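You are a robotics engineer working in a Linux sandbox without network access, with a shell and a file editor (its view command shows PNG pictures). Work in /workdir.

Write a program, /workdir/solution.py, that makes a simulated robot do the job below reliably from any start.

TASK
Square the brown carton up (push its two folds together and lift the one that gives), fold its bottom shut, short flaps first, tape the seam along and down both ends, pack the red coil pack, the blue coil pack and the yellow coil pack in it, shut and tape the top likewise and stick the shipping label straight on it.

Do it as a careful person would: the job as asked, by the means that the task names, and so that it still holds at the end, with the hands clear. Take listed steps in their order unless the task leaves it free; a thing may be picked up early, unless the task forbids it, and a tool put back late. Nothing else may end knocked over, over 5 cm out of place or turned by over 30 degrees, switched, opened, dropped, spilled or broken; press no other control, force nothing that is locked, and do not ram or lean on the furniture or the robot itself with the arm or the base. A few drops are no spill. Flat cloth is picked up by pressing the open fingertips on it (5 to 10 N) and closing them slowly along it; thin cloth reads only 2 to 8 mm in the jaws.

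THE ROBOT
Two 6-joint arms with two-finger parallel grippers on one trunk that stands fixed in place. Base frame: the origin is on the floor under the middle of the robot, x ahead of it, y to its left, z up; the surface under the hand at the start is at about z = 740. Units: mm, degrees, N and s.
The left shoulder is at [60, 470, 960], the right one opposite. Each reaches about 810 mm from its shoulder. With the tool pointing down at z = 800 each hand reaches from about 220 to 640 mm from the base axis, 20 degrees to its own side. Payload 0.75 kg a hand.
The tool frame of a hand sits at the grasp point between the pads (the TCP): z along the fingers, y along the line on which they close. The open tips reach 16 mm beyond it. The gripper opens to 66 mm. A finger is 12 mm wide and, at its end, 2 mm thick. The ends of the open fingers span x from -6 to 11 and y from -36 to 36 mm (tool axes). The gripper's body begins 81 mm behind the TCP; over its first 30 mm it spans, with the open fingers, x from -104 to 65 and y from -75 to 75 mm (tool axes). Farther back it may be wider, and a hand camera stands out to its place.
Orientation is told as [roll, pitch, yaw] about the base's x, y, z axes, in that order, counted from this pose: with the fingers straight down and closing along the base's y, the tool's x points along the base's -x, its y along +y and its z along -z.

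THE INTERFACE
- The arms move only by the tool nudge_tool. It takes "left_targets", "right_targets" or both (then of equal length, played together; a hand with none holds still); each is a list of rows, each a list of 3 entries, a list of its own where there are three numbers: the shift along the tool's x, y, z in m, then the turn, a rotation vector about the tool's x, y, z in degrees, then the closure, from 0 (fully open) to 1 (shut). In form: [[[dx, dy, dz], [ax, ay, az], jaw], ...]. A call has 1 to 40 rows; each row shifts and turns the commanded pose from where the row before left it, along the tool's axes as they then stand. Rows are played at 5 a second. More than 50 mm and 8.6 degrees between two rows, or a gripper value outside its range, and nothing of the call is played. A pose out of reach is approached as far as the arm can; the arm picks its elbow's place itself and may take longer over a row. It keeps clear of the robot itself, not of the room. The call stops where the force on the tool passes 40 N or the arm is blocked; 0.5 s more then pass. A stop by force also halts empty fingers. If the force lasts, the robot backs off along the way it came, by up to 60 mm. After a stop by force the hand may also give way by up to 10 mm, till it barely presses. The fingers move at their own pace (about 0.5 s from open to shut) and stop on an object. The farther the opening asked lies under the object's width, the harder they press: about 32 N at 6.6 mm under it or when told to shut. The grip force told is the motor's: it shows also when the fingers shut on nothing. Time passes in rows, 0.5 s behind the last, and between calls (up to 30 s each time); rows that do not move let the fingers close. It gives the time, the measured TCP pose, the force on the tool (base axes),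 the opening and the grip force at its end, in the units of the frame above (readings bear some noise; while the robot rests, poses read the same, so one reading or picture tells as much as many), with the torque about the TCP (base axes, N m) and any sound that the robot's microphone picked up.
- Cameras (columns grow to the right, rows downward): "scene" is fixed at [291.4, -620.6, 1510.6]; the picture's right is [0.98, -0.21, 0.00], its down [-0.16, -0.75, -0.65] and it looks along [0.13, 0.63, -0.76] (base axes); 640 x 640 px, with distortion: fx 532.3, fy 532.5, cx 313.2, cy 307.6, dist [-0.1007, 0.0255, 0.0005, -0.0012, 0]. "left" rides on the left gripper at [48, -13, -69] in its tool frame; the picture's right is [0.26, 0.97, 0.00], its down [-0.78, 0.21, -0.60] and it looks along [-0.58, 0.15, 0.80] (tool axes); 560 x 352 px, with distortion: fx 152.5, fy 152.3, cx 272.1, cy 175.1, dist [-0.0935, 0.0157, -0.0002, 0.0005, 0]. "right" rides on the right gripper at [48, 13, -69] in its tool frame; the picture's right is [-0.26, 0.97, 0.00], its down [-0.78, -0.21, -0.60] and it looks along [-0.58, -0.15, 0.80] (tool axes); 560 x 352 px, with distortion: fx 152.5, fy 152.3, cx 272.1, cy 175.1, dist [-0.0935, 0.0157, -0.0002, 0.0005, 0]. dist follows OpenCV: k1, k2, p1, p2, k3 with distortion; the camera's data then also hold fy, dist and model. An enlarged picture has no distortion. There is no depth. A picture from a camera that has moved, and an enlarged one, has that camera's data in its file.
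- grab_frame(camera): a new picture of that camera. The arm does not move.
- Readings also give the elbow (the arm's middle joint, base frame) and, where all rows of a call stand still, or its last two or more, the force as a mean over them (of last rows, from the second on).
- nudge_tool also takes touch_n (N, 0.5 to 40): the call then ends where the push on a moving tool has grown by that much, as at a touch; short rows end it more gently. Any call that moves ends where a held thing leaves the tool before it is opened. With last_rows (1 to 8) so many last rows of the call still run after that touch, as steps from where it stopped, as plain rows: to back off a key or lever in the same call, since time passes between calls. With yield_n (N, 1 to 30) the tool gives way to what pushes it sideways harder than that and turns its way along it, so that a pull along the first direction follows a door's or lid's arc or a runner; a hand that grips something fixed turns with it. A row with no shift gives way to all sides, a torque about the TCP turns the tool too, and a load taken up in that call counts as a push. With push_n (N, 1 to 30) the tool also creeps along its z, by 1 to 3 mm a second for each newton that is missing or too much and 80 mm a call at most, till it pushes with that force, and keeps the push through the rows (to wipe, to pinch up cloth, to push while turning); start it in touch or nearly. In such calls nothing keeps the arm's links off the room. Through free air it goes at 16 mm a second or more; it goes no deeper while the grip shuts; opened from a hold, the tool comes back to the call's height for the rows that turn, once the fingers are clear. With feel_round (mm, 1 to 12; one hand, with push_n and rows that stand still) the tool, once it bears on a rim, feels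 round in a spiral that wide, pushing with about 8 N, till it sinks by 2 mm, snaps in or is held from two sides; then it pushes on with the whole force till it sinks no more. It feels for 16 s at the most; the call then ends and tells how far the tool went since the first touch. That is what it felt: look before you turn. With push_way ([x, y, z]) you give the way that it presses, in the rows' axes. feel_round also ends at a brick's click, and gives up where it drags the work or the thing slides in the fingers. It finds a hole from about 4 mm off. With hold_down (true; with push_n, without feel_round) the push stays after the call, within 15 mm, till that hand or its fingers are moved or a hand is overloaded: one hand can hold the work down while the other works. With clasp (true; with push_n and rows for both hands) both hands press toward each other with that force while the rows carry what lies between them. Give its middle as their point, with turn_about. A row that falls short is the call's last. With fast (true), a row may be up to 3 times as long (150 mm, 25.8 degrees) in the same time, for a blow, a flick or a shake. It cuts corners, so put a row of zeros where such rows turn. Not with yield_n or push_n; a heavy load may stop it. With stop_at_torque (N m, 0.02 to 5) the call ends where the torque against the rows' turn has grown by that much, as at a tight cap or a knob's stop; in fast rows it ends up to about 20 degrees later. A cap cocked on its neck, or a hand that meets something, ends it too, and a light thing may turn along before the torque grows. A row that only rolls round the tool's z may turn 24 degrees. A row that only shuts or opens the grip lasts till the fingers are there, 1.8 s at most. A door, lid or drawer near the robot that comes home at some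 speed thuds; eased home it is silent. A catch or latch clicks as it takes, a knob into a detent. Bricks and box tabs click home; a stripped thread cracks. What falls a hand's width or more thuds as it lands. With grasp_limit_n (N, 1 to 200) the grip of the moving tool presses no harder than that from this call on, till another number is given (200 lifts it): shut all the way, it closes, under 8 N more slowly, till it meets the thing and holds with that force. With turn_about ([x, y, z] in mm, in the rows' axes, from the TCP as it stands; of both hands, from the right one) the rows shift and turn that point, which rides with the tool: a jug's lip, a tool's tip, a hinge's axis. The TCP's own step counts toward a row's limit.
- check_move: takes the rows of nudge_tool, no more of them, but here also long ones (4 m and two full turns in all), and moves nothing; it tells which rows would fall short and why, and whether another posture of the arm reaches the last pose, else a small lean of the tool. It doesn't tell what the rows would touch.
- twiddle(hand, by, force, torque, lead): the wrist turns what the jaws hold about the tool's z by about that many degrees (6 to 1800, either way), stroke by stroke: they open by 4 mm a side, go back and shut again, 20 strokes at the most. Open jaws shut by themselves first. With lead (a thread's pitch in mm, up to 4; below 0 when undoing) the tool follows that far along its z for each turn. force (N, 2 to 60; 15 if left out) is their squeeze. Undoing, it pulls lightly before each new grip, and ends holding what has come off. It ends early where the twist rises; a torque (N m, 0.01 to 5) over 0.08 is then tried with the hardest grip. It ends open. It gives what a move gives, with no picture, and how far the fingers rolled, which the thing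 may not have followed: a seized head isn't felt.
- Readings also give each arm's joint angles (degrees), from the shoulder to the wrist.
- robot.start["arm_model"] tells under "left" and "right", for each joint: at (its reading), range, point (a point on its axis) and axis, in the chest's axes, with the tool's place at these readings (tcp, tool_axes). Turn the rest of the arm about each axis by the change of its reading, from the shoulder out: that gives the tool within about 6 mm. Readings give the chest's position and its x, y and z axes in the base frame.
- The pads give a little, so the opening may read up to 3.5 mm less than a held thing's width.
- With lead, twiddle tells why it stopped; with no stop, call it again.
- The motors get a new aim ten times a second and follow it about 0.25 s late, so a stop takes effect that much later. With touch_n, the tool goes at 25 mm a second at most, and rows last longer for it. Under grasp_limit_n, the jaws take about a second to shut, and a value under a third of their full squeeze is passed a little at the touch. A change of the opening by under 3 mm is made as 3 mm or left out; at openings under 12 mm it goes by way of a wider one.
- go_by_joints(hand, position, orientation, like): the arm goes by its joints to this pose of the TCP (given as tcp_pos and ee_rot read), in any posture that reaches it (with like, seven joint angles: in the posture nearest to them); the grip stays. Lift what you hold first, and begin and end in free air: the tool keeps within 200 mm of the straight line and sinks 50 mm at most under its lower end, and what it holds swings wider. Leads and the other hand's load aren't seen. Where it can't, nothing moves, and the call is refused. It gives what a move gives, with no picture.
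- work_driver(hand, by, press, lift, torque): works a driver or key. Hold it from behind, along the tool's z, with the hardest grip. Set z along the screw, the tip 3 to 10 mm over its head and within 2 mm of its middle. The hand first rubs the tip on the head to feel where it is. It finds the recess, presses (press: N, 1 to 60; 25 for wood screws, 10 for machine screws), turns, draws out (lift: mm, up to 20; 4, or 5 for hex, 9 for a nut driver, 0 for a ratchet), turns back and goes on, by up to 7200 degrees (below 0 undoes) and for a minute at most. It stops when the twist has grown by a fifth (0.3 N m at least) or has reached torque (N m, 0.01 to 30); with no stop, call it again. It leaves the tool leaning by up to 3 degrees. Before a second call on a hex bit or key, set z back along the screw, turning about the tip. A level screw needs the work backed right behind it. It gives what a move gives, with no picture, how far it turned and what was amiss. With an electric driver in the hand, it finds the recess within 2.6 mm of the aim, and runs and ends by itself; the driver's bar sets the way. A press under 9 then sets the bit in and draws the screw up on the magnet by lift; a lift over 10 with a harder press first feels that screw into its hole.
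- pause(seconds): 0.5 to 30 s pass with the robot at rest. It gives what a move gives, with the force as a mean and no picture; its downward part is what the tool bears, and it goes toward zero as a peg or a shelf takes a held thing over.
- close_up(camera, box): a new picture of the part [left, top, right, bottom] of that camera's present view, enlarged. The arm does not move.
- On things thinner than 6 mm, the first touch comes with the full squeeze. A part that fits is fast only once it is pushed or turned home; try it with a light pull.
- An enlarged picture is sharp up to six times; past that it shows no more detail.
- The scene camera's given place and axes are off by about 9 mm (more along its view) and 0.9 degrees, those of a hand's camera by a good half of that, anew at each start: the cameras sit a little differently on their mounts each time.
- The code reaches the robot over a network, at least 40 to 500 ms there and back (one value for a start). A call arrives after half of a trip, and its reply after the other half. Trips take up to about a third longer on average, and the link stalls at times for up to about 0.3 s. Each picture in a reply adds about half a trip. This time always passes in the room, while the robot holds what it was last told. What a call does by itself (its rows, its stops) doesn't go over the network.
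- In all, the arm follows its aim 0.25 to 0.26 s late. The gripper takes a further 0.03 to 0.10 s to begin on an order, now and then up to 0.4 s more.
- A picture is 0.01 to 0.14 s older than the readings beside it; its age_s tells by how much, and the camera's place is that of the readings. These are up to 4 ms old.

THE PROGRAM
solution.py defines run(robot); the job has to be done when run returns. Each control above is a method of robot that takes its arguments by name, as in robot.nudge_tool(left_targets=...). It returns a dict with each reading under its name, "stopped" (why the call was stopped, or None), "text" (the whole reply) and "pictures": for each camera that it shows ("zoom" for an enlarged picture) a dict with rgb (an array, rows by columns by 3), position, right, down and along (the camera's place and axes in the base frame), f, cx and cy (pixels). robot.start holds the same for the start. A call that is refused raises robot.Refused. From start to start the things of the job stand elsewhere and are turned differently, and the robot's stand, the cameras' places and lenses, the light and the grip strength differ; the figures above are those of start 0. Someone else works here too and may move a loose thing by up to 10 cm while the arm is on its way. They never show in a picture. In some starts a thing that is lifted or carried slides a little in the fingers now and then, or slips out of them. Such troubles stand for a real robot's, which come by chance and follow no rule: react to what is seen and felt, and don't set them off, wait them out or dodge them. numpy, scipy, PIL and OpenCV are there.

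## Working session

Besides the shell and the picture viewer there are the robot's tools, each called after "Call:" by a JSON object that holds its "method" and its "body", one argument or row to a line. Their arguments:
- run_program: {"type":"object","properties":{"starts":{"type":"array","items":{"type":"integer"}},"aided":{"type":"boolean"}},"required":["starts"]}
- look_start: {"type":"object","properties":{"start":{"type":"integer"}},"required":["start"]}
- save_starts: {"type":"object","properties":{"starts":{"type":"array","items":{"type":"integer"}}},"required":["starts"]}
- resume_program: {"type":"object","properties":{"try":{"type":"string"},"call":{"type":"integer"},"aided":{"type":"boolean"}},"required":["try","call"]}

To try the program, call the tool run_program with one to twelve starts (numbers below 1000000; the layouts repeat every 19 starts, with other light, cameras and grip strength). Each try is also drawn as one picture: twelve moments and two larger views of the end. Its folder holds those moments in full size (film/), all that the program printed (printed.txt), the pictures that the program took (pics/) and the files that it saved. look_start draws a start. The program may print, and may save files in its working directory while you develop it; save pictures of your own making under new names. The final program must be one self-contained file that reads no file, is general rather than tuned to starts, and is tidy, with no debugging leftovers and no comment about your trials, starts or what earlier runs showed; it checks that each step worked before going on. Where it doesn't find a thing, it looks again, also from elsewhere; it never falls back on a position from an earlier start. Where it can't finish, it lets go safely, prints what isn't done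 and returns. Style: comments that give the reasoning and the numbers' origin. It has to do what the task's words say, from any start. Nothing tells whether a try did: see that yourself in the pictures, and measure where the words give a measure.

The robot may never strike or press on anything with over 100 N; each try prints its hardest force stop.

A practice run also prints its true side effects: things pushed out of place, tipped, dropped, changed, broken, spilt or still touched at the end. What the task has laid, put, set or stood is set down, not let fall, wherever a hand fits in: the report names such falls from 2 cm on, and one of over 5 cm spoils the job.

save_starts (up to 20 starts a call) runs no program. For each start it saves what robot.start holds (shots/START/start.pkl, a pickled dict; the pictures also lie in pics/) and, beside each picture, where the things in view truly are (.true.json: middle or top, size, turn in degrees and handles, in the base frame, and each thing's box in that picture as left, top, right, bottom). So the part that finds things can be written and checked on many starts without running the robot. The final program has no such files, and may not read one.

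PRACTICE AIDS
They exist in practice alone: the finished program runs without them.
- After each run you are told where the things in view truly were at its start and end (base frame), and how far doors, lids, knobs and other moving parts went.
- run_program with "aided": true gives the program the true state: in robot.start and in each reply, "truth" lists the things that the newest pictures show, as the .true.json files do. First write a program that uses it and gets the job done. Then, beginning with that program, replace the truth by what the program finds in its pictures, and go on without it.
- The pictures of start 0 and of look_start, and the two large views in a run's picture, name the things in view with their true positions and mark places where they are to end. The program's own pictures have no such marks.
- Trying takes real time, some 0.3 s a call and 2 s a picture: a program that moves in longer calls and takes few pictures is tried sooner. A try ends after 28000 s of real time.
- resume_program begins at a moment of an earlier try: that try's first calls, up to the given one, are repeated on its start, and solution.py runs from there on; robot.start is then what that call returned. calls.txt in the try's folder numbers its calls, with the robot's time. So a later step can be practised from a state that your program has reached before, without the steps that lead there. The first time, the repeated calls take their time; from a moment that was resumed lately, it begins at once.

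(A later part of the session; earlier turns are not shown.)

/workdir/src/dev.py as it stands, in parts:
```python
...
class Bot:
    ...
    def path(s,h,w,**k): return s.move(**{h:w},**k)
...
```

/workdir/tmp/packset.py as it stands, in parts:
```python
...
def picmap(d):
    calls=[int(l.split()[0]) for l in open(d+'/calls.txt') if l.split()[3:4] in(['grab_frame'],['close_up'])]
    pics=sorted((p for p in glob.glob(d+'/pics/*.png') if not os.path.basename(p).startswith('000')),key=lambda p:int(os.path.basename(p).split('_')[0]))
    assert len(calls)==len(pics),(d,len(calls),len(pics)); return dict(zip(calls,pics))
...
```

```bash
cd /workdir && sed -n 346,680p parts/80_job.py
```

```text
        self.bend_flap('left', CREASED, 48, 1)    # out of the way of the right hand's lower finger
        self.bend_flap('right', 52, CREASED, 4)
        body.pause(6)
        body.relax()
        for state in ((50, 0, 0), (46, 0, 25), (46, 60, 25)):
            body.move(both(long_flap, (carton, *state)), step=10, settle=1)
        if min(self.measure(replace(carton, flaps=LOOSE)).flaps[2:]) < 20:
            raise Trouble('a long flap is not creased')

    def slide(self, *stops):
        """Slide the standing carton through the stops between the hands. They are slippery, so it follows
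        only along its length or turning on the spot."""
        body, way = self.body, [self.carton]
        for stop in stops:
            begin, end = ((carton.x, carton.y, carton.yaw) for carton in (way[-1], stop))
            way += [stop.moved(*place) for place in np.linspace(begin, end, int(abs(end[2] - begin[2])) // 15 + 2)[1:]]
        self.approach({hand: squeeze_runs(way[0])[hand] + [squeeze(hand, carton) for carton in way] for hand in HANDS})
        body.move(both(squeeze, (way[0], 15)))
        body.move(both(squeeze, (way[0],)), step=8)
        for before, after in itertools.pairwise(way):
            body.press_together((before.yaw + after.yaw) / 2, 6)
            body.move(both(squeeze, (after,)), step=10, turn=4, settle=3 * (before is way[0]))
        body.relax()
        body.move(both(squeeze, (way[-1], 15), (way[-1], 20, 60)))
        self.measure(way[-1])

    def bring(self, yaws, runs_for, cargo=(), avoid=Boxes()):
        """Slide the carton to where there is room for runs_for(carton), unless it stands there."""
        for slack in (3, 6, 9):
            here = min(room_for(self.room, runs_for(self.carton), HERE, cargo), room_for_carton(self.room, self.carton, HERE, avoid))[0]
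            there, stops = (here, ()) if here > 10 else best_slide(self.room, self.carton, yaws, runs_for, cargo, avoid)
            if here > there - slack:
                break
            self.slide(*stops)
        return self.carton

    # -------------------------------------------------------------------------------- taping

    def weigh_gun(self):
        """See how the gun lies in the hand, and have the arm allow for it. Returns its swing and slide."""
        arm = self.body.right
        self.hold = find_held_gun(self.body.look('right')) or self.hold
        if arm.width < 10:
            raise Trouble('the gun is not in the hand')
        held = gun_in_hand(*self.hold)
        arm.load, arm.cargo = (GUN_WEIGHT, held.p + held.R @ GUN_BALANCE), gun_cargo(held)
        return self.hold

    def take_gun(self):
        """Lift the gun and let it swing down in the fingers. It stops at about 53 degrees from the level,
        so tilting the hand adds to the swing."""
        body, gun = self.body, self.grip_gun()
        del self.room.things['gun']
        body.right.holds, body.right.load = 'gun', (GUN_WEIGHT / 2, FINGERTIP)
        body.go('right', *(gun_raised(gun, angle) for angle in (15, 30, 45)), step=12)
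        body.right.load = (GUN_WEIGHT, Z * 110)
        tilt = 0
        for _ in range(4):
            body.go('right', gun_raised(gun, 50, 80, tilt), step=15, turn=3, settle=3)
            missing = GUN_SWING - self.weigh_gun()[0]
            if missing < 3:
                break
            tilt = min(tilt + missing, 45)
        body.go('right', gun_raised(gun, 50, 80))

    def put_gun(self):
        """Stand the gun on its nose and lay it down about that, where it lay."""
        body, gun = self.body, self.things['gun']
        tilt = max(self.weigh_gun()[0] - 55, 0)
        body.approach('right', [gun_raised(gun, 55, 70), gun_raised(gun, 55, 0, tilt), gun_pick(gun)])
        body.go('right', gun_raised(gun, 55, 15, tilt), step=12)
        body.right.load = (GUN_WEIGHT / 2, FINGERTIP)
        body.go('right', *(gun_raised(gun, angle, 0, tilt * angle / 55) for angle in (55, 45, 35, 25, 15, 6)), step=8)
        body.right.unload()
        body.go('right', gun_pick(gun), step=5, settle=2)
        self.note('gun', gun)
        self.release_gun(gun)

    def tape(self):
        """Run the gun up the right end, along the seam and down the left end, and cut. The left hand holds
        the flaps shut until the tape does, and then the carton."""
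        body, carton = self.body, self.carton
        self.approach(taping_runs(carton)[0])
        roller = Roller(body, carton, self.weigh_gun(), self.handle_width)
        body.go('left', flap_holder(carton, 40), step=6)
        for up, force in ((3, 4), (0, 8)):
            body.left.push = (-Z * force, FINGERTIP)
            body.go('left', flap_holder(carton, up), step=6, settle=2)
        if abs(body.left.offset[2]) > 14:
            raise Trouble('the fingers do not hold the flaps shut')
        roller.climb()
        roller.go(-50, ON_TOP, -18, (2, 7), 2, trim=Y)
        body.left.push = NO_FORCE
        body.shift('left', Z * 15, step=5)
        body.shift('left', Z * 25 + carton.across * 40 - carton.along * 20)
        self.note('carton', replace(carton, flaps=SHUT))
        body.approach('left', taping_runs(carton)[1]['left'])
        body.go('left', carton_holder(carton, 0), step=8)
        body.left.push = (-Z * 7, FINGERTIP)
        body.shift('left', 0, settle=3)
        roller.finish()
        body.relax()
        body.shift('left', Z * 80 + Y * 40)
        body.go('right', roller.pose(ON_WALL + 37, -5, -35), roller.pose(ON_WALL + 30, 50, -15), roller.pose(0, 82, -20), step=20)

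    def looks_sealed(self):
        """Untaped flaps spring up to 45 degrees. The right end is turned away, and needs a look from close by."""
        carton = self.carton
        if min(carton.flaps[2:]) < 62:
            return False
        tail = block(*carton.point(END, 0, TOP - 20), (10, 10, 10))
        return is_taped(carton, [*self.views, self.body.look_at('right', tail, 220, (50, 60), carton.yaw)])

    def seal(self):
        if self.looks_sealed():
            return self.note('carton', replace(self.carton, flaps=SHUT))
        self.bring(range(-55, -14, 5), taping_runs, [('right', gun_cargo(gun_in_hand(GUN_SWING)))])
        self.take_gun()
        self.tape()
        self.put_gun()
        self.measure()
        if not self.looks_sealed():
            raise Trouble('the tape does not cover the seam and both ends')
        self.note('carton', replace(self.carton, flaps=SHUT))

    def return_gun(self):
        """Slide the gun back to where it was found, with the carton clear of that place and of the way to the label."""
        to_label = swept_by('right', peeling_run(self.things['label'])[:3:2], UPRIGHT + TOP + 15)
        self.bring(range(-100, -29, 10), labelling_runs, avoid=self.gun_home.bulk() + to_label)
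        self.slide_gun(self.gun_home)

    # ------------------------------------------------------------------------------- packing

    def lay_on_side(self):
        """The first of two quarter turns from bottom up to top up."""
        def runs(carton):
            return [clasp_runs(carton, BACK_DOWN, 1), clasp_runs(carton, TOP_UP, 0)]

        if not self.carton.lying:
            self.bring(FACING, lambda carton: [clasp_runs(carton, BACK_DOWN, 0)])
            lying = Carton(0, 0, 0, flaps=SHUT)
            self.tumble(BACK_DOWN, best_stand(stands(self.room, lying, (-90, -80), runs), self.carton))

    def stand_upright(self):
        """The second: to a place that leaves room to hand the packs over."""
        def runs(carton):
            return [clasp_runs(carton, TOP_UP, 1), *packing_runs(carton)]

        if not self.carton.lying:
            return
        upright = Carton(0, 0, 0, lying=False, other_flaps=SHUT)
        candidates = stands(self.room, upright, (-90, -80), runs)
        options = [best_stand(candidates, upright.moved(380, y, -90), 0.1) for y in (-160, -220, -280)]
        self.tumble(TOP_UP, max(options, key=lambda carton: min(relay_spot(self.room.supposing('carton', carton))[0], 10)))

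    def take_pack(self, hand, colour):
        body, arm = self.body, self.body.arms[hand]
        pack = self.locate(colour, self.things[colour], 130, 40, hand=hand)
        self.approach(packing_run(hand, pack.centre, pack.axes, 70), colour)
        # The open fingers have only 6 mm to spare on each side, hence a second look from close by.
        pack = find(pack, [body.look(hand)], SOUGHT[colour].masks, 8, 6) or pack
        body.go(hand, pack_grip(pack.centre, pack.axes, 35), step=10, settle=1)
        body.go(hand, shifted(pack_grip(pack.centre, pack.axes), -at_height(arm.offset, 0)), step=8, settle=1)
        if not 46 < body.grip(hand, 0) < 60:
            raise Trouble(f'the fingers missed the {colour} pack')
        del self.room.things[colour]
        tool = arm.goal
        held = Pose(tool.R.T @ (pack.centre - tool.p), tool.R.T @ pack.axes)
        arm.holds, arm.load, arm.cargo = colour, (PACK_WEIGHT, held.p), cargo_balls(PACK.body.placed(held.p, held.R), 27)
        body.go(hand, pack_grip(pack.centre, pack.axes, 70), step=15)

    def set_pack_down(self, hand, centre, axes, height):
        """Lower the held pack till it stands, and let go."""
        body, arm = self.body, self.body.arms[hand]
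        above, near, down = (pack_grip(centre, axes, up) for up in (height, 20, -3))
        body.go(hand, near, step=12, settle=1)
        lack = -at_height(arm.offset, 0)
        body.go(hand, shifted(down, lack), step=6, settle=2)
        if arm.offset[2] > 16 or arm.width < 40:
            raise Trouble('a pack has not gone down')
        arm.unload()
        body.grip(hand, OPEN)
        body.go(hand, above, step=15)

    def park_pack(self, hand):
        """Set the held pack down where both hands reach it."""
        colour, spot = self.body.arms[hand].holds, relay_spot(self.room)[1]
        self.body.approach(hand, [pack_grip(spot.centre, spot.axes, up) for up in (70, 0)])
        self.set_pack_down(hand, spot.centre, spot.axes, 70)
        self.note(colour, spot)

    def pack(self, colour):
        """The left hand alone reaches the tray and the right alone the carton's floor, so the pack goes by way of the table."""
        if colour not in self.room.things:
            return
        pack = self.things[colour]
        self.bring(FACING, packing_runs)
        if room_for(self.room, [packing_run('right', pack.centre, pack.axes, 70)], HERE, but=(colour, 'tray'))[0] < 0:
            self.take_pack('left', colour)
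            self.park_pack('left')
        self.take_pack('right', colour)
        slot = pack_slot(self.carton, SLOTS[colour])
        self.approach({'right': [pack_grip(*slot, up) for up in (170, 60, 0)]})
        self.set_pack_down('right', *slot, 170)
        self.measure()

    # ----------------------------------------------------------------------------- labelling

    def take_label(self):
        """Pinch the end that overhangs the feeder, and peel the label up and back off its backing."""
        body = self.body
        if body.right.holds:
            return
        label = self.locate('label', self.things['label'], 130, 40)
        _, before, astride, *peeling = run = peeling_run(label)
        self.approach({'right': run}, 'label')
        body.go('right', before, step=10, settle=1)
        body.go('right', shifted(astride, -body.right.offset), step=5, settle=1)
        body.grip('right', 0)
        body.go('right', *peeling, step=5, settle=1)
        view = body.look('right')
        if view.read(view.light > BRIGHT[0], label.shape().samples(15)).mean() > 0.5:
            raise Trouble('the label is still on its feeder')
        body.right.holds, body.right.cargo = 'label', cargo_balls(block(0, -20, 65, (LABEL_WIDTH, 60, 100)))

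    def lay_label(self, place):
        """The label hangs from the fingers. Its far end is touched down first, and the rest laid round that."""
        body = self.body
        body.go('right', label_grip(place, -3, 100, 40, 0), step=10, settle=2)
        at = partial(label_grip, place.moved(*(place.centre - body.right.offset)[:2], place.yaw), pitch=40)
        body.go('right', *(at(LABEL_LENGTH / 2 - math.sqrt(98 ** 2 - up ** 2), up, opening=0) for up in (75, 55, 30, 4)), step=4, settle=1)
        body.right.unload()
        body.go('right', at(-41, 6, opening=8), settle=3)
        body.pause(2)
        # The glue clings to the lower finger, so that is eased out. With the label loose the controller
        # can be very slow, and it breaks off a call that takes too long.
        body.rows_a_call = 6
        for along in range(-44, -70, -3):
            body.go('right', at(along, 6, opening=8))
        body.go('right', at(-90, 7, opening=8), at(-100, 50, opening=8), step=10)

    def stick_label(self):
        if self.body.right.holds:
            self.approach(labelling_runs(self.carton)[0])
            self.lay_label(label_place(self.carton))

    def press_label(self):
        """Smooth the label down with both fingertips, along its middle and along its edges, and see that it lies straight."""
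        body, label = self.body, label_place(self.carton)
        for opening in (16, 54):
            wiper = partial(label_wiper, label, opening=opening)
            body.approach('right', [wiper(45, 40), wiper(-48, 0)])
            body.go('right', wiper(45, 4), step=8)
            body.right.push = (-Z * 6, TIP_EDGE)
            body.go('right', wiper(45, 0), settle=4)
            body.go('right', wiper(-48, 0), step=5, settle=2)
            body.relax()
            body.go('right', wiper(-48, 15), step=3)
            body.go('right', wiper(-48, 45))
        label = label_place(self.measure())
        found = find(label, self.views, partial(label_masks, z=label.z), 40, 20)
        if found is None or abs(found.yaw - label.yaw) > 5:
            raise Trouble('the label is not seen straight on the carton')

    # ------------------------------------------------------------------------- the whole job

    def withdraw(self):
        for hand in HANDS:
            self.stand_back(hand)

    def recover(self):
        """After a step has gone wrong: get the hands free, see how the carton stands, and put the gun or a pack down."""
        body = self.body
        body.relax()
        for hand, arm in body.arms.items():
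            if arm.holds not in (None, 'label') and arm.width < 10:
                # It has slipped out, so it is to be sought below the hand.
                self.note(arm.holds, self.things[arm.holds].moved(*arm.tip[:2], self.things[arm.holds].yaw))
                arm.unload()
            with contextlib.suppress(Trouble):
                body.back_off(hand)
        self.withdraw()
        if 'carton' in self.things:
            self.measure(self.carton, *self.or_else)
        for hand, arm in body.arms.items():
            if arm.holds == 'gun':
                self.put_gun()
            elif arm.holds in COLOURS:
                self.park_pack(hand)

    def attempt(self, what, step):
        """Each step begins from what is seen, so it can be begun again."""
        for again in range(TRIES):
            try:
                if again:
                    self.recover()
                step()
                return True
            except Trouble as trouble:
                print(f'{what}: {trouble}')
        return False

    def give_up(self):
        with contextlib.suppress(Trouble):
            self.recover()
            if self.body.right.holds == 'label':
                self.body.approach('right', [label_grip(self.things['label'], along, up, 40, 0) for along, up in ((-3, 130), (-41, 4))])
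                self.lay_label(self.things['label'])
            self.withdraw()

    def steps(self):
        def shutting(end):
            return [(f"fold the {end}'s short flaps", self.crease), (f"fold the {end}'s long flaps", self.fold),
                    (f'tape the {end}', self.seal)]

        return [('find the things', self.survey), ('move the gun aside', self.move_gun_aside), ('square the carton up', self.square),
                ('stand it bottom up', self.stand_bottom_up), *shutting('bottom'),
                ('lay it on its side', self.lay_on_side), ('stand it upright', self.stand_upright),
                *((f'pack the {colour} pack', partial(self.pack, colour)) for colour in COLOURS), *shutting('top'),
                ('put the gun back', self.return_gun), ('take the label', self.take_label), ('stick it on', self.stick_label),
                ('press it down', self.press_label), ('take the hands away', self.withdraw)]


def run(robot):
    job = Job(robot)
    steps = job.steps()
    for done, (what, step) in enumerate(steps):
        if not job.attempt(what, step):
            job.give_up()
            print('Not done:', '; '.join(what for what, _ in steps[done:]))
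            return
    print('The carton is packed, taped and labelled.')
```

```bash
cd /workdir && cat src/rig.py && cat src/whole.py && cat tmp/held.py tmp/packtest.py tmp/pm.py tmp/pics.py brief.sh
```

```text
"""dev rig around job.py: logging, truth, checkpoints, dry runs"""
import sys,os,pickle,time,traceback,json,glob; sys.path.insert(0,'/workdir'); sys.path.insert(0,'/workdir/tmp')
import job
from job import *
from show import save,draw,classes
_log=None
def log(*a):
    global _log
    if _log is None: _log=open('log.txt','a')
    print(*a,file=_log,flush=True)
class Spy:
    def __init__(s,robot,n=0):
        s.r=robot; s.n=n; s.T={}; s.start=robot.start; s.Refused=robot.Refused; s.note(robot.start); s.dry=isinstance(robot,Dry)
    def note(s,r):
        s.last=r; s.seen=[]
        for t in r.get('truth') or []: s.T[t['name']]=t; s.seen.append(t['name'])
    def __getattr__(s,name):
        def f(**k):
            s.n+=1; r=getattr(s.r,name)(**k); s.note(r)
            if 'left_ft_force' in r and not s.dry:
                f=[np.linalg.norm(r[h+'_ft_force']) for h in HANDS]
                if max(f)>30: log(f'[{s.n}] force',vec(*f).round(),[x.name+str(x.lineno) for x in traceback.extract_stack() if x.filename.endswith('job.py')][:2])
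            if r.get('stopped') or 'out of reach' in r['text']: log(f'[{s.n}] !!',[l[:230] for l in r['text'].split('\n') if l.startswith('stopped') or 'out of reach' in l])
            odd=[w for l in r['text'].split('\n') if l.startswith('heard:') for w in l[6:].split(',') if w.strip()!='rip']
            if odd: log(f'[{s.n}] heard',odd)
            return r
        return f
class Dry:
    dry=True
    class Refused(Exception): pass
    def __init__(s,start): s.start=start; s.r={k:v for k,v in start.items() if k!='pictures'}; s.r['text']=''; s.rows=0
    def fill(s):
        s.r['stopped']=None
        for h,a in s.body.arms.items():
            c=forward(h,joints_for(h,a.aim,a.errors)); s.r[h+'_tcp_pos']=c.p; s.r[h+'_ee_rot']=Rotation.from_matrix(c.R@FINGERS_DOWN).as_euler('xyz',degrees=True); s.r[h+'_joint angles']=np.insert(joints_for(h,a.aim,a.errors),2,0); s.r[h+'_gripper_width']=max(a.opening,52 if a.holds in COLOURS else 22)
        return dict(s.r)
    def nudge_tool(s,**k):
        for v in k.values():
            if isinstance(v,list):
                assert 0<len(v)<=40
                for d,a,j in v: assert np.linalg.norm(d)<=.05 and np.linalg.norm(a)<=8.6 and 0<=j<=1
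                n=len(v)
        s.rows+=n; return s.fill()
    def go_by_joints(s,**k): return s.fill()
    def pause(s,**k): return s.fill()
    def grab_frame(s,camera):
        p=dict(s.start['pictures'][camera])
        if camera in HANDS:
            a=s.body.arms[camera]; m=s.body.mounts[camera]; R=a.read.R@m.R; p.update(position=a.read.p+a.read.R@m.p,right=R[:,0],down=R[:,1],along=R[:,2])
        return {'pictures':{camera:p},'text':'','stopped':None}
def begin(robot,state=None):
    if state is None: J=Job(Spy(robot))
    else:
        J,n,T=pickle.load(open(state,'rb')); J.body.robot=Spy(robot,n); J.body.robot.T={**T,**J.body.robot.T}
    if isinstance(robot,Dry): robot.body=J.body
    return J
def checkpoint(J,name):
    s=J.body.robot; J.body.robot=None; pickle.dump((J,s.n,s.T),open(f'state_{name}.pkl','wb')); J.body.robot=s; log('## checkpoint',name,'call',s.n,'t',s.last.get('time'))
def pack_views(views): return [(v.camera,cv2.imencode('.png',v.rgb)[1],v.mount,v.joints,v.lens,v.distortion) for v in views]
def unpack_views(P,casts,errors):
    return [View(c,dict(rgb=cv2.imdecode(im,1),f=K[0,0],fy=K[1,1],cx=K[0,2],cy=K[1,2],dist=d),m,q,casts[c]).place(errors) for c,im,m,q,K,d in P]
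def err(a): return a.pose.p+a.pose.R@FINGERTIP-a.goal.p-a.goal.R@FINGERTIP
def gauge(c,T):
    """truth frame -> the program's frame, from the flat carton"""
    t=T['brown carton']; return (c.centre-75*c.along)*vec(1,1,0),vec(*t['centre'][:2],0),c.yaw-t['yaw']
def true_of(G,t,dyaw=0,key='centre'): return G[0]+about(2,G[2])@(vec(*t[key])-G[1]),t.get('yaw',0)+G[2]+dyaw
def versus(G,thing,t,dyaw=0):
    if thing is None: return 'NONE'
    if t is None: return f'({thing.x:.0f},{thing.y:.0f},{thing.yaw:.0f})'
    p,a=true_of(G,t,dyaw); return str(vec(thing.x-p[0],thing.y-p[1],wrapped(thing.yaw-a,180)))
def truecarton(J):
    """truth in the program's frame: centre, yaw, wall, hinge angles"""
    s=J.body.robot
    if s.dry or not s.T: return ''
    T={n[13:]:s.T[n] for n in s.seen if n.startswith('brown carton')}; G=J.G
    ang=' '.join(''.join(w[0] for w in k.split()[:2]).replace('fb','Fb').replace('ft','Ft')+str(round(t['now'])) for k,t in sorted(T.items(),key=lambda a:a[0].split()[1:2]) if 'now' in t and k not in('back wall','right wall'))
    if 'left wall' in T and 'right wall' in T:
        l,r=(true_of(G,T[k])[0] for k in('left wall','right wall')); return f"true {(l+r)/2} {bearing(r-l):.1f} {ang}"
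    return 'true ? '+ang
def cs(c): return f"({c.x:.1f},{c.y:.1f}) {c.yaw:.1f} w{c.wall:.0f} f{vec(*c.flaps).round().astype(int)}"
def watch(J):
    """log each measurement"""
    def wrap(c,views,room,span=0):
        f,share=_fc(c,views,room,span); J.body.robot.views=views
        log(f'[{J.body.robot.n}] seen',cs(f),f'{share:.2f}','d',(f.centre-c.centre)[:2].round(),truecarton(J))
        pickle.dump(dict(views=pack_views(views),casts=J.body.casts,errors=J.body.errors,expected=c,found=f,room=room,T={n:J.body.robot.T[n] for n in J.body.robot.seen}),open(f'm{J.body.robot.n:03d}.pkl','wb'))
        return f,share
    job.find_carton=wrap
    if J.body.robot.dry:
        job.Body.feel_down=lambda b,p:{h:np.zeros(3) for h in p}
        job.find_carton=lambda c,v,r,span=0:(c,1); job.find=lambda t,*a:t
_fc=job.find_carton

def resume(robot,run,name):
    import re
    J=begin(robot,f'/workdir/runs/{run}/state_{name}.pkl')
    if not hasattr(J,'G'): J.G=gauge(J.carton,J.body.robot.T)
    for k in SOUGHT:
        t=J.things[k]; J.things[k]=SOUGHT[k].thing.moved(t.x,t.y,t.yaw)
    watch(J); watch_find(J); return upgrade(J)
def guarded(J,f):
    try: f()
    except Trouble as e:
        log('TROUBLE',e,[l.strip().split(', ',1)[1] for l in traceback.format_exc().split('\n') if 'job.py' in l])
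        if J.body.robot.dry: raise
def feel(J,tag='',hands=HANDS,truth=True):
    s=J.body.robot; F={h:vec(*s.last.get(h+'_ft_force',(0,0,0))).round().astype(int) for h in hands}
    if truth and not s.dry: s.grab_frame(camera='scene')
    log(f'[{s.n}]',tag,*[f'{h[0]} F{F[h]} off{J.body.arms[h].offset.round().astype(int)} w{J.body.arms[h].width:.1f}' for h in hands],truecarton(J) if truth else '')
def trueroller(J,R):
    """true roller (way, across, up), lean, and the carton's shift"""
    s=J.body.robot; s.grab_frame(camera='scene'); g=s.T['red tape gun']; c=true_of(J.G,g)[0]; h=J.G[0]+about(2,J.G[2])@(vec(*g['handles'][0])-J.G[1])
    A=J.body.right.pose.R@R.held(0).R; A=Rotation.align_vectors([unit(c-h),A[:,2]],[unit(vec(93,18,0)),Z],weights=[100,1])[0].as_matrix()
    r=(c+A@ROLLER-R.carton.point(0,0,TOP))@R.axes; t=s.T['brown carton']; m=true_of(J.G,t)[0]+R.carton.across*77
    return f"true {r.round().astype(int)} lean {math.degrees(math.atan2(A[:,0]@R.axes[:,0],-A[2,0])):.0f} carton {((m-R.carton.centre)@R.axes).round().astype(int)}"
def watch_roller(J,truth=True):
    go=job.Roller.go
    def wrap(R,way,up,lean,push=(0,0),twist=0,trim=0,**k):
        h=go(R,way,up,lean,push,twist,trim,**k); s=J.body.robot
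        if s.dry: return ['rip','snap']
        F=vec(*s.last['right_ft_force'])@R.axes
        log(f'[{s.n}] {way:.0f} {up:.0f} {lean} F{push} lack{R.lack.round().astype(int)} tw{R.twist:.1f} b{R.bias.round().astype(int)} f{F.round().astype(int)}',trueroller(J,R) if truth else '',' '.join(h)); return h
    job.Roller.go=wrap
    def held(v):
        x=(72,0) if J.body.robot.dry else _fh(v); log('hold',x); return x
    job.find_held_gun=held
_fh=job.find_held_gun
def viewof(J,path):
    p=json.load(open(path[:-4]+'.json')); p['rgb']=cv2.imread(path)[...,::-1].copy(); return J.body.view(path[:-4].split('_')[-1],p)
def state(run,name): return pickle.load(open(f'/workdir/runs/{run}/state_{name}.pkl','rb'))[0]
def watch_find(J):
    def wrap(thing,views,masks,span,turn):
        f=_f(thing,views,masks,span,turn); s=J.body.robot
        name={gun_masks:'red tape gun',label_masks:'shipping label',tray_masks:'grey pack tray'}.get(masks) or getattr(masks,'keywords',{}).get('colour','label')+' coil pack'
        if masks.__class__ is partial and 'colour' not in masks.keywords: name='shipping label'
        log(f'[{s.n}] find',name,span,None if f is None else f'({f.x:.0f},{f.y:.0f},{f.yaw:.0f})',versus(J.G,f,s.T.get(name),0 if 'gun' in name else 90) if f is not None and name in s.seen else ''); return f
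    if not J.body.robot.dry: job.find=wrap
_f=job.find
def watch_steps(J,first=0,last=99):
    """the whole job with a checkpoint before each step"""
    steps=J.steps(); rec=job.__dict__.setdefault('_rec',job.Job.recover)
    def recover(s):
        e=sys.exc_info(); log(f'[{s.body.robot.n}] recover'); rec(s)
    job.Job.recover=recover
    for i,(what,step) in enumerate(steps):
        if not first<=i<=last: continue
        def logged():
            try: step()
            except Trouble as e:
                log(f'[{J.body.robot.n}] TROUBLE {what}:',e,[l.strip().split(', ')[2][3:]+l.strip().split(', ')[1][5:] for l in traceback.format_exc().split('\n') if 'job.py' in l]); raise
        if not J.attempt(what,logged):
            log('GAVE UP',what); J.give_up(); return False
        if i==0:
            if J.body.robot.T: J.G=gauge(J.carton,J.body.robot.T)
            watch(J); watch_find(J)
        checkpoint(J,f's{i+1}')
    return True
def upgrade(J):
    for a in J.body.arms.values(): a.__dict__.setdefault('holds',None)
    J.body.__dict__.setdefault('rows_a_call',ROWS)
    for k,v in dict(gun_home=None,views=[],or_else=[],handle_width=21.7,hold=(72,0)).items(): J.__dict__.setdefault(k,v)
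    return J
def watch_tape(J):
    """one line for each pass"""
    go,fin=job.__dict__.setdefault('_ro',(job.Roller.go,job.Roller.finish))
    def wrap(R,way,up,lean,push=(0,0),*a,**k):
        h=go(R,way,up,lean,push,*a,**k)
        if J.body.robot.dry: return ['rip','snap']
        R.__dict__.setdefault('tr',[]).append(f"{way:.0f},{up:.0f}"+(f"F{push[0]}" if push[0] and not push[1] else '')+':'+''.join(x[0] for x in h)+(f"!{R.lack.round().astype(int)}" if abs(R.lack).max()>9 else '')); return h
    def finish(R):
        try: fin(R)
        finally: log(f'[{J.body.robot.n}] tape',vec(*R.hold).round(),R.bias.round(),' '.join(x for x in getattr(R,'tr',[]) if x[-1]!=':'))
    job.Roller.go=wrap; job.Roller.finish=finish
    if J.body.robot.dry:
        job.find_held_gun=lambda v: (72,0); job.is_taped=lambda c,v: True
def start_of(robot):
    p=robot.start['left_tcp_pos']
    return os.environ.get('START')
def watch_route(J):
    fr=job.__dict__.setdefault('_fr',job.find_route)
    def wrap(hand,start,goal,balls,distance,sway=2):
        try: return fr(hand,start,goal,balls,distance,sway)
        except Trouble:
            pts,r=arm_balls(hand,np.stack([start,goal]),balls); room=J.room
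            for q,p in zip((start,goal),pts):
                d={n:s.distance(p)-r for n,s in {**room.things,'fixed':room.fixed}.items()}; d['table']=p[:,2]-TABLE-r; d['all']=distance(p)-r
                log('  route',hand,q.round(),{n:(int(v.min()),int(v.argmin())) for n,v in d.items() if v.min()<25},len(balls))
            s=J.body.robot; J.body.robot=None; pickle.dump((J,hand,start,goal,balls,sway),open(f'route_{os.environ.get("START","")}.pkl','wb')); J.body.robot=s
            raise
    job.find_route=wrap
def watch_bring(J):
    _bring=job.__dict__.setdefault('_b',job.Job.bring)
    def bring(s,yaws,runs,cargo=(),avoid=Boxes()):
        c0=s.carton; c=_bring(s,yaws,runs,cargo,avoid); log('~',getattr(runs,'__name__','')[:4],f'{c.x:.0f},{c.y:.0f},{c.yaw:.0f}' if c is not c0 else '',int(min(room_for(s.room,runs(c),HERE,cargo),room_for_carton(s.room,c,HERE,avoid))[0])); return c
    job.Job.bring=bring
def carry_on(robot,run,i,last=99):
    J=resume(robot,run,f's{i}'); watch_bring(J); watch_route(J); watch_tape(J); watch_steps(J,i,last); return J
def spy_moves(J,truth=False):
    mv=job.Body.move
    def move(b,paths,**k):
        try: mv(b,paths,**k)
        finally: feel(J,str(traceback.extract_stack()[-2].lineno),hands=list(paths),truth=truth)
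    job.Body.move=move
def flat_truth(J):
    s=J.body.robot; s.grab_frame(camera='scene'); t=s.T['brown carton']; p,a=true_of(J.G,t)
    return p+heading(a)*75,a
class Slow(Exception): pass
def timed(J,limit=60,rows=40):
    """log real time of calls; abort when the simulation crawls"""
    J.body.rows_a_call=rows; call=job.__dict__.setdefault('_call',job.Body.call)
    def wrap(b,control,moving=(),**k):
        t=time.time(); t0=b.robot.__dict__.get('tl')
        try: call(b,control,moving,**k)
        finally:
            dt=time.time()-t; t1=b.robot.last.get('time'); b.robot.tl=t1
            if t0 and t1: J.times=getattr(J,'times',[])+[f'{[x.lineno for x in traceback.extract_stack() if x.filename.endswith("job.py") and x.lineno>1700 and x.name!='logged'][-1:]}'[1:-1]+f':{dt/(t1-t0):.1f}']
            if dt>limit: log('SLOW',dt); raise Slow()
    job.Body.call=wrap
def label_truth(J,tag=''):
    s=J.body.robot; s.grab_frame(camera='scene'); t=s.T.get('shipping label'); c=J.carton
    if 'shipping label' in s.seen: p,a=true_of(J.G,t); d=p-c.point(0,0,TOP); log(tag,'label',vec(d@c.along,d@c.across,d[2]).round(1),round(wrapped(a-c.yaw,90),1),t.get('size'),truecarton(J))
import sys; sys.path.insert(0,'/workdir/src')
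from rig import *
def run(robot):
    if isinstance(robot,Dry):
        f=sorted(glob.glob(f"/workdir/runs/*_start{os.environ['START']}/state_s1.pkl"))
        J=resume(robot,f[-1].split('/')[3],'s1') if f else resume(robot,'069_start'+os.environ['START'],'survey'); first=1; job.TRIES=1
        rs=job.__dict__.setdefault('_rs',job.relay_spot)
        def spot(room): x=rs(room); log('~ relay',int(x[0])); return x
        job.relay_spot=spot; log('=== start',os.environ['START'])
    else: J=begin(robot); first=0
    watch_bring(J); watch_route(J); watch_tape(J); watch_steps(J,first)
"""collect pictures of packs held above their slots"""
import sys,re; sys.path.insert(0,'/workdir/src'); sys.path.insert(0,'/workdir/tmp')
from rig import *
from packset import picmap
out=[]
for d in sorted(glob.glob('/workdir/runs/09[39]*')+glob.glob('/workdir/runs/105*')):
    if not os.path.exists(d+'/state_s9.pkl') or not os.path.exists(d+'/state_s1.pkl'): continue
    M=picmap(d); J=state(d[14:],'s9')
    for l in open(d+'/log.txt'):
        m=re.match(r'\[(\d+)\] find (\w+) coil pack 8 ',l)
        if m and M[int(m[1])].endswith('right.png'):
            n=min(k for k in M if k>int(m[1]))
            if M[n].endswith('right.png') and M.get(n+1,'').endswith('scene.png'): out.append((d[18:],n,m[2],pack_views([viewof(J,M[n])]),J.body.casts,J.body.errors))
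pickle.dump(out,open('/workdir/tmp/held.pkl','wb')); print(len(out))
ims=[]
for d,n,col,P,casts,errors in out:
    if d[5:] in ('1020','1012','0','1009','1025') :
        v=unpack_views(P,casts,errors)[0]; im=cv2.resize(v.rgb[:260,100:450],(280,208),interpolation=cv2.INTER_AREA); cv2.putText(im,f'{d} {n}',(2,200),0,.5,(255,0,255),1); ims.append(im)
save(ims[:16],4)
import sys; sys.path.insert(0,'/workdir/src')
from rig import *
S=pickle.load(open('/workdir/tmp/packset.pkl','rb')); ims=[]; E=[]; bad=[]
for d,n,col,span,ok,pose,P,casts,errors in S:
    if '1012' in d and n>400: continue
    v=unpack_views(P,casts,errors)[0]; t=PACK.moved(*pose); f=find(t.moved(t.x+3,t.y-3,t.yaw+2),[v],SOUGHT[col].masks,8 if span==8 else 40,6 if span==8 else 20)
    e=None if f is None else vec(f.x-t.x,f.y-t.y,f.yaw-t.yaw)
    if e is not None: E.append(e)
    if e is None or np.abs(e).max()>4:
        bad.append(f'{d[9:]}:{n}{col[0]}{span}{"" if ok else "*"}{"" if e is None else e.round()}'); u=v.pixels(t.centre).astype(int); m=SOUGHT[col].masks(v)[0]; im=v.rgb.copy(); im[m&~ndimage.binary_erosion(m)]=(255,0,255)
        if len(bad)%max(1,int(sys.argv[1]))==0: ims.append(cv2.resize(np.pad(im,((70,70),(70,70),(0,0)))[u[1]:u[1]+140,u[0]:u[0]+140],(200,200),interpolation=cv2.INTER_LINEAR))
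print(len(bad),'of',len(S),*bad,'\nrms',np.sqrt(np.mean(np.square(E),0)))
if ims: save(ims[:18],6)
import sys; sys.path.insert(0,'/workdir/src')
from rig import *
J=state(sys.argv[1],'s9'); col=sys.argv[2]; ims=[]
for n in sys.argv[3:]:
    v=viewof(J,glob.glob(f'/workdir/runs/{sys.argv[1]}/pics/{n}*.png')[0])
    u=v.pixels(J.things[col].centre).astype(int); pale=(np.abs(v.hues)<0.28).all(2)
    along=v.hues@unit(vec(*RIM_HUES[col])); tinted=along>np.maximum(0.8*np.linalg.norm(v.hues,axis=2),0.14)
    P=list(v.papers(PACK.z+22,88*46)); print(n,u,[(int(p.sum()),round(tinted[ndimage.binary_dilation(p,iterations=2)&~p].mean(),2)) for p in P],'light',v.light[u[1]-3:u[1]+3,u[0]-3:u[0]+3].max().round(2),'hue',v.hues[u[1],u[0]])
    m=np.uint8(np.dstack([pale&(v.light>1.3),pale&(v.light>.85),tinted]))*255
    for im in (v.rgb,m): ims.append(cv2.resize(np.pad(im,((60,60),(60,60),(0,0)))[u[1]:u[1]+120,u[0]:u[0]+120],(300,300),interpolation=cv2.INTER_NEAREST))
save(ims,4)
"""pics.py RUN name[:x0,y0,x1,y1] ... -> tmp/z.png"""
import sys,glob
from PIL import Image,ImageDraw
d=sorted(glob.glob(f'/workdir/runs/{sys.argv[1]}*'))[0]; ims=[]
for a in sys.argv[2:]:
    n,*b=a.split(':'); f=(glob.glob(f'{d}/pics/{n}*.png')+glob.glob(f'{d}/film/{n}*.png'))[0]; im=Image.open(f).convert('RGB')
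    if b: im=im.crop([int(v) for v in b[0].split(',')])
    im=im.resize((im.width*352//im.height,352),Image.LANCZOS); ImageDraw.Draw(im).text((2,2),n,fill='red'); ims.append(im)
rows=[[]]
for im in ims:
    if sum(i.width for i in rows[-1])+im.width>1250: rows.append([])
    rows[-1].append(im)
o=Image.new('RGB',(max(sum(i.width for i in r) for r in rows),352*len(rows)))
for y,r in enumerate(rows):
    x=0
    for im in r: o.paste(im,(x,352*y)); x+=im.width
o.save('/workdir/tmp/z.png')
#!/bin/bash
# brief.sh RUN : troubles of each start of a run
for d in /workdir/runs/$1*; do echo "== $(basename $d) $(grep -c '## check' $d/log.txt) steps, $(grep '## check' $d/log.txt | tail -1 | cut -d' ' -f3-5)"; grep "TROUBLE\|GAVE\|route ${T:+\\|tape \\[}" $d/log.txt | sed "s/the force on the tool passed its limit//; s/(the readings are from after the stop)//; s/; the commanded pose is now the measured one//" | cut -c1-${W:-260}; grep -A12 Traceback $d/printed.txt | tail -5; done
```

```bash
cd /workdir && cat tmp/ed.py tmp/packset.py && time python3 tmp/packtest.py 3 | cut -c1-2500; grep -n "blue" runs/105_start1022/log.txt | head -20
```

```text
def sub(f,*pairs):
    f='/workdir/parts/'+[n for n in __import__('os').listdir('/workdir/parts') if n.startswith(f)][0]; s=open(f).read()
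    for a,b in pairs:
        assert s.count(a)==1,(f,a,s.count(a)); s=s.replace(a,b)
    open(f,'w').write(s)
def cut(f,a,b,new):
    f='/workdir/parts/'+[n for n in __import__('os').listdir('/workdir/parts') if n.startswith(f)][0]; s=open(f).read()
    assert s.count(a)==1,(f,a,s.count(a)); i=s.index(a); j=s.index(b,i+1) if b else len(s); open(f,'w').write(s[:i]+new+s[j:])
"""collect all looks at packs: tmp/packset.pkl"""
import sys,re; sys.path.insert(0,'/workdir/src')
from rig import *
def picmap(d):
    calls=[int(l.split()[0]) for l in open(d+'/calls.txt') if l.split()[3:4] in(['grab_frame'],['close_up'])]
    pics=sorted((p for p in glob.glob(d+'/pics/*.png') if not os.path.basename(p).startswith('000')),key=lambda p:int(os.path.basename(p).split('_')[0]))
    assert len(calls)==len(pics),(d,len(calls),len(pics)); return dict(zip(calls,pics))
if __name__=='__main__':
    out=[]
    for d in sorted(glob.glob('/workdir/runs/09[39]*')+glob.glob('/workdir/runs/10[5-9]*')+glob.glob('/workdir/runs/1[1-9]*')):
        if not os.path.exists(d+'/state_s9.pkl') or not os.path.exists(d+'/state_s1.pkl'): continue
        try: M=picmap(d)
        except AssertionError as e: print(e); continue
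        J=state(d[14:],'s9'); F=[m for l in open(d+'/log.txt') for m in [re.match(r'\[(\d+)\] find (\w+) coil pack (\d+) (None|\((.*?)\))',l)] if m]
        for i,m in enumerate(F):
            n,col=int(m[1]),m[2]; good=next((g for g in F[i:] if g[2]==col and g[5]),None)
            pose=[float(x) for x in good[5].split(',')] if good else (J.things[col].x,J.things[col].y,J.things[col].yaw)
            if n not in M: continue
            v=viewof(J,M[n]); out.append((d[14:],n,col,int(m[3]),m[5] is not None,pose,pack_views([v]),J.body.casts,J.body.errors))
    pickle.dump(out,open('/workdir/tmp/packset.pkl','wb')); print(len(out),sum(not o[4] for o in out))
89 of 270 1:395r8[ 19. -16.  -1.] 1:406r130* 1:408r200[  1. -23.  -3.] 1:438b8[ 12. -19.  -2.] 1:449b130* 1:451b200[  2. -23.  -2.] 1:481y8[  8. -20.  -2.] 1:492y130* 1:494y200[  1. -23.  -2.] 7:450r130* 0:371r8[-11.   9.   1.] 0:382r130[-24. -19.   1.] 0:412b8[-6. 11.  1.] 0:423b130[-25. -19.   1.] 0:453y8[-3. 11.  1.] 0:475y8[-6. 12.  1.] 0:486y130* 102:495r130 3:397r130* 3:440b130* 3:467y130[ 0.  3. -6.] 3:483y130* 310:375r130* 310:418b130* 310:420b200[-4.  0.  0.] 310:461y130* 310:463y200[-4. -1. -2.] 1009:449r130* 1009:476b130* 1009:478b200* 1009:480b200* 1009:503b130* 1009:505b200* 1009:512b8[21. -7. -1.] 1009:523b130* 1009:566y130* 1015:412r130* 1015:414r200[-4. -0.  0.] 1015:455b130* 1017:353r130* 1017:382b130* 1017:384b200[ 13. -13.  -1.] 1017:389b8[ 6. -9. -1.] 1017:400b130* 1017:427y130[15. -9. -0.] 1017:432y8[ 8. -8. -1.] 1017:443y130* 1018:403y130[-24.  21.  -2.] 1019:340r130* 1019:406b130* 1020:405r130[-2. -6.  0.] 1020:412r8[-4. -1. -0.] 1020:437b8[-4. 11.  0.] 1020:448b130[-2. -6.  0.] 1020:478y8[-3. 11.  1.] 1020:489y130* 1021:468r130[-20.  26.   3.] 1021:509b130[-24.  28.   1.] 1021:550y130[-20.  26.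   1.] 1022:384r130[ -2. -11.  -1.] 1022:409b130* 1022:411b200* 1022:413b200* 1022:415b200* 1022:427b130* 1022:429b200* 1022:431b200* 1022:433b200* 1022:445b130* 1022:447b200* 1022:449b200* 1022:451b200* 1022:463b130* 1022:465b200* 1022:467b200* 1022:469b200* 1022:481b130* 1022:483b200* 1022:485b200* 1022:487b200* 1023:380r130* 1023:423b130* 1024:432b8[ 2. -5. -1.] 1025:410r130* 1025:439b130[ 23. -24.  -0.] 1025:444b8[  9. -19.  -2.] 1025:455b130* 1025:487y8[  5. -20.  -2.] 1025:498y130*[-23.  -3.   1.] 
rms [5.7 6.5 0.9]
38:[409] find blue coil pack 130 None 
39:[411] find blue coil pack 200 None 
40:[413] find blue coil pack 200 None 
41:[415] find blue coil pack 200 None 
42:[415] TROUBLE pack the blue pack: the blue is not to be seen ['pack2159', 'take_pack2118', 'locate1659']
46:[427] find blue coil pack 130 None 
47:[429] find blue coil pack 200 None 
48:[431] find blue coil pack 200 None 
49:[433] find blue coil pack 200 None 
50:[433] TROUBLE pack the blue pack: the blue is not to be seen ['pack2159', 'take_pack2118', 'locate1659']
54:[445] find blue coil pack 130 None 
55:[447] find blue coil pack 200 None 
56:[449] find blue coil pack 200 None 
57:[451] find blue coil pack 200 None 
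58:[451] TROUBLE pack the blue pack: the blue is not to be seen ['pack2159', 'take_pack2118', 'locate1659']
62:[463] find blue coil pack 130 None 
63:[465] find blue coil pack 200 None 
64:[467] find blue coil pack 200 None 
65:[469] find blue coil pack 200 None 
66:[469] TROUBLE pack the blue pack: the blue is not to be seen ['pack2159', 'take_pack2118', 'locate1659']
real	0m9.851s
user	0m9.697s
sys	0m0.594s
```

```bash
cd /workdir && python3 - <<'E'
import sys; sys.path.insert(0,'tmp'); sys.path.insert(0,'src')
from packset import picmap
M=picmap('/workdir/runs/105_start1022'); print([ (k,M[k][-14:]) for k in (409,411,413,415)])
M=picmap('/workdir/runs/105_start1009'); print([ (k,M[k][-14:]) for k in (476,478,480,503,505)])
E
```

```text
[(409, 's/456_left.png'), (411, 's/458_left.png'), (413, 's/460_left.png'), (415, 's/462_left.png')]
[(476, 's/520_left.png'), (478, 's/522_left.png'), (480, 's/524_left.png'), (503, 's/547_left.png'), (505, 's/549_left.png')]
```

View /workdir/tmp/z.png

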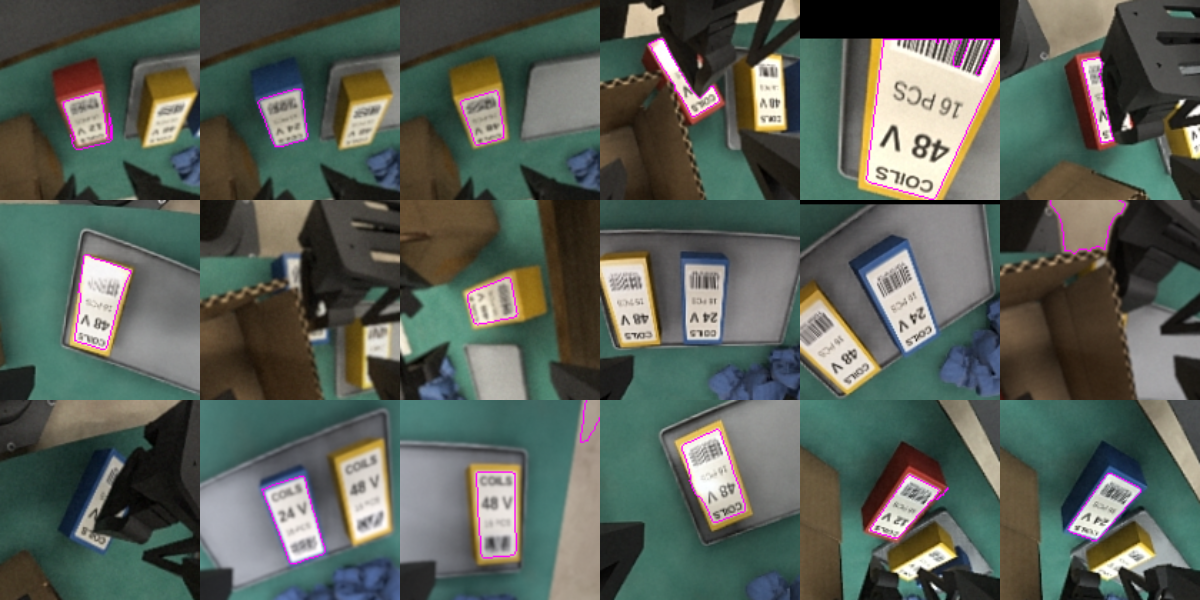

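```bash
cd /workdir && cp -r parts tmp/parts_105 && python3 tmp/pm.py 105_start1022 blue 456 458 && cp tmp/z.png tmp/z1.png && python3 tmp/pm.py 105_start1009 blue 520 522 547 549
```

```text
456 [262  99] [(1187, np.float64(0.0)), (1204, np.float64(0.0))] light 2.0 hue [ 0.  -0.1]
458 [263  98] [(1028, np.float64(0.0)), (1037, np.float64(0.0)), (4642, np.float64(0.0))] light 2.22 hue [ 0.  -0.1]
520 [265  96] [(905, np.float64(0.0)), (1661, np.float64(0.0)), (129, np.float64(0.0)), (1661, np.float64(0.0))] light 2.27 hue [ 0.  -0.1]
522 [261  95] [(1486, np.float64(0.0)), (1550, np.float64(0.0)), (1486, np.float64(0.0)), (5016, np.float64(0.0))] light 2.11 hue [ 0.  -0.1]
547 [278  64] [(2302, np.float64(0.0)), (2017, np.float64(0.0)), (66, np.float64(0.0)), (2017, np.float64(0.0))] light 2.49 hue [ 0.  -0.1]
549 [246  65] [(310, np.float64(0.0)), (46, np.float64(0.0)), (1781, np.float64(0.0)), (4569, np.float64(0.0)), (75, np.float64(0.0)), (1781, np.float64(0.0))] light 2.42 hue [ 0.  -0.1]
```

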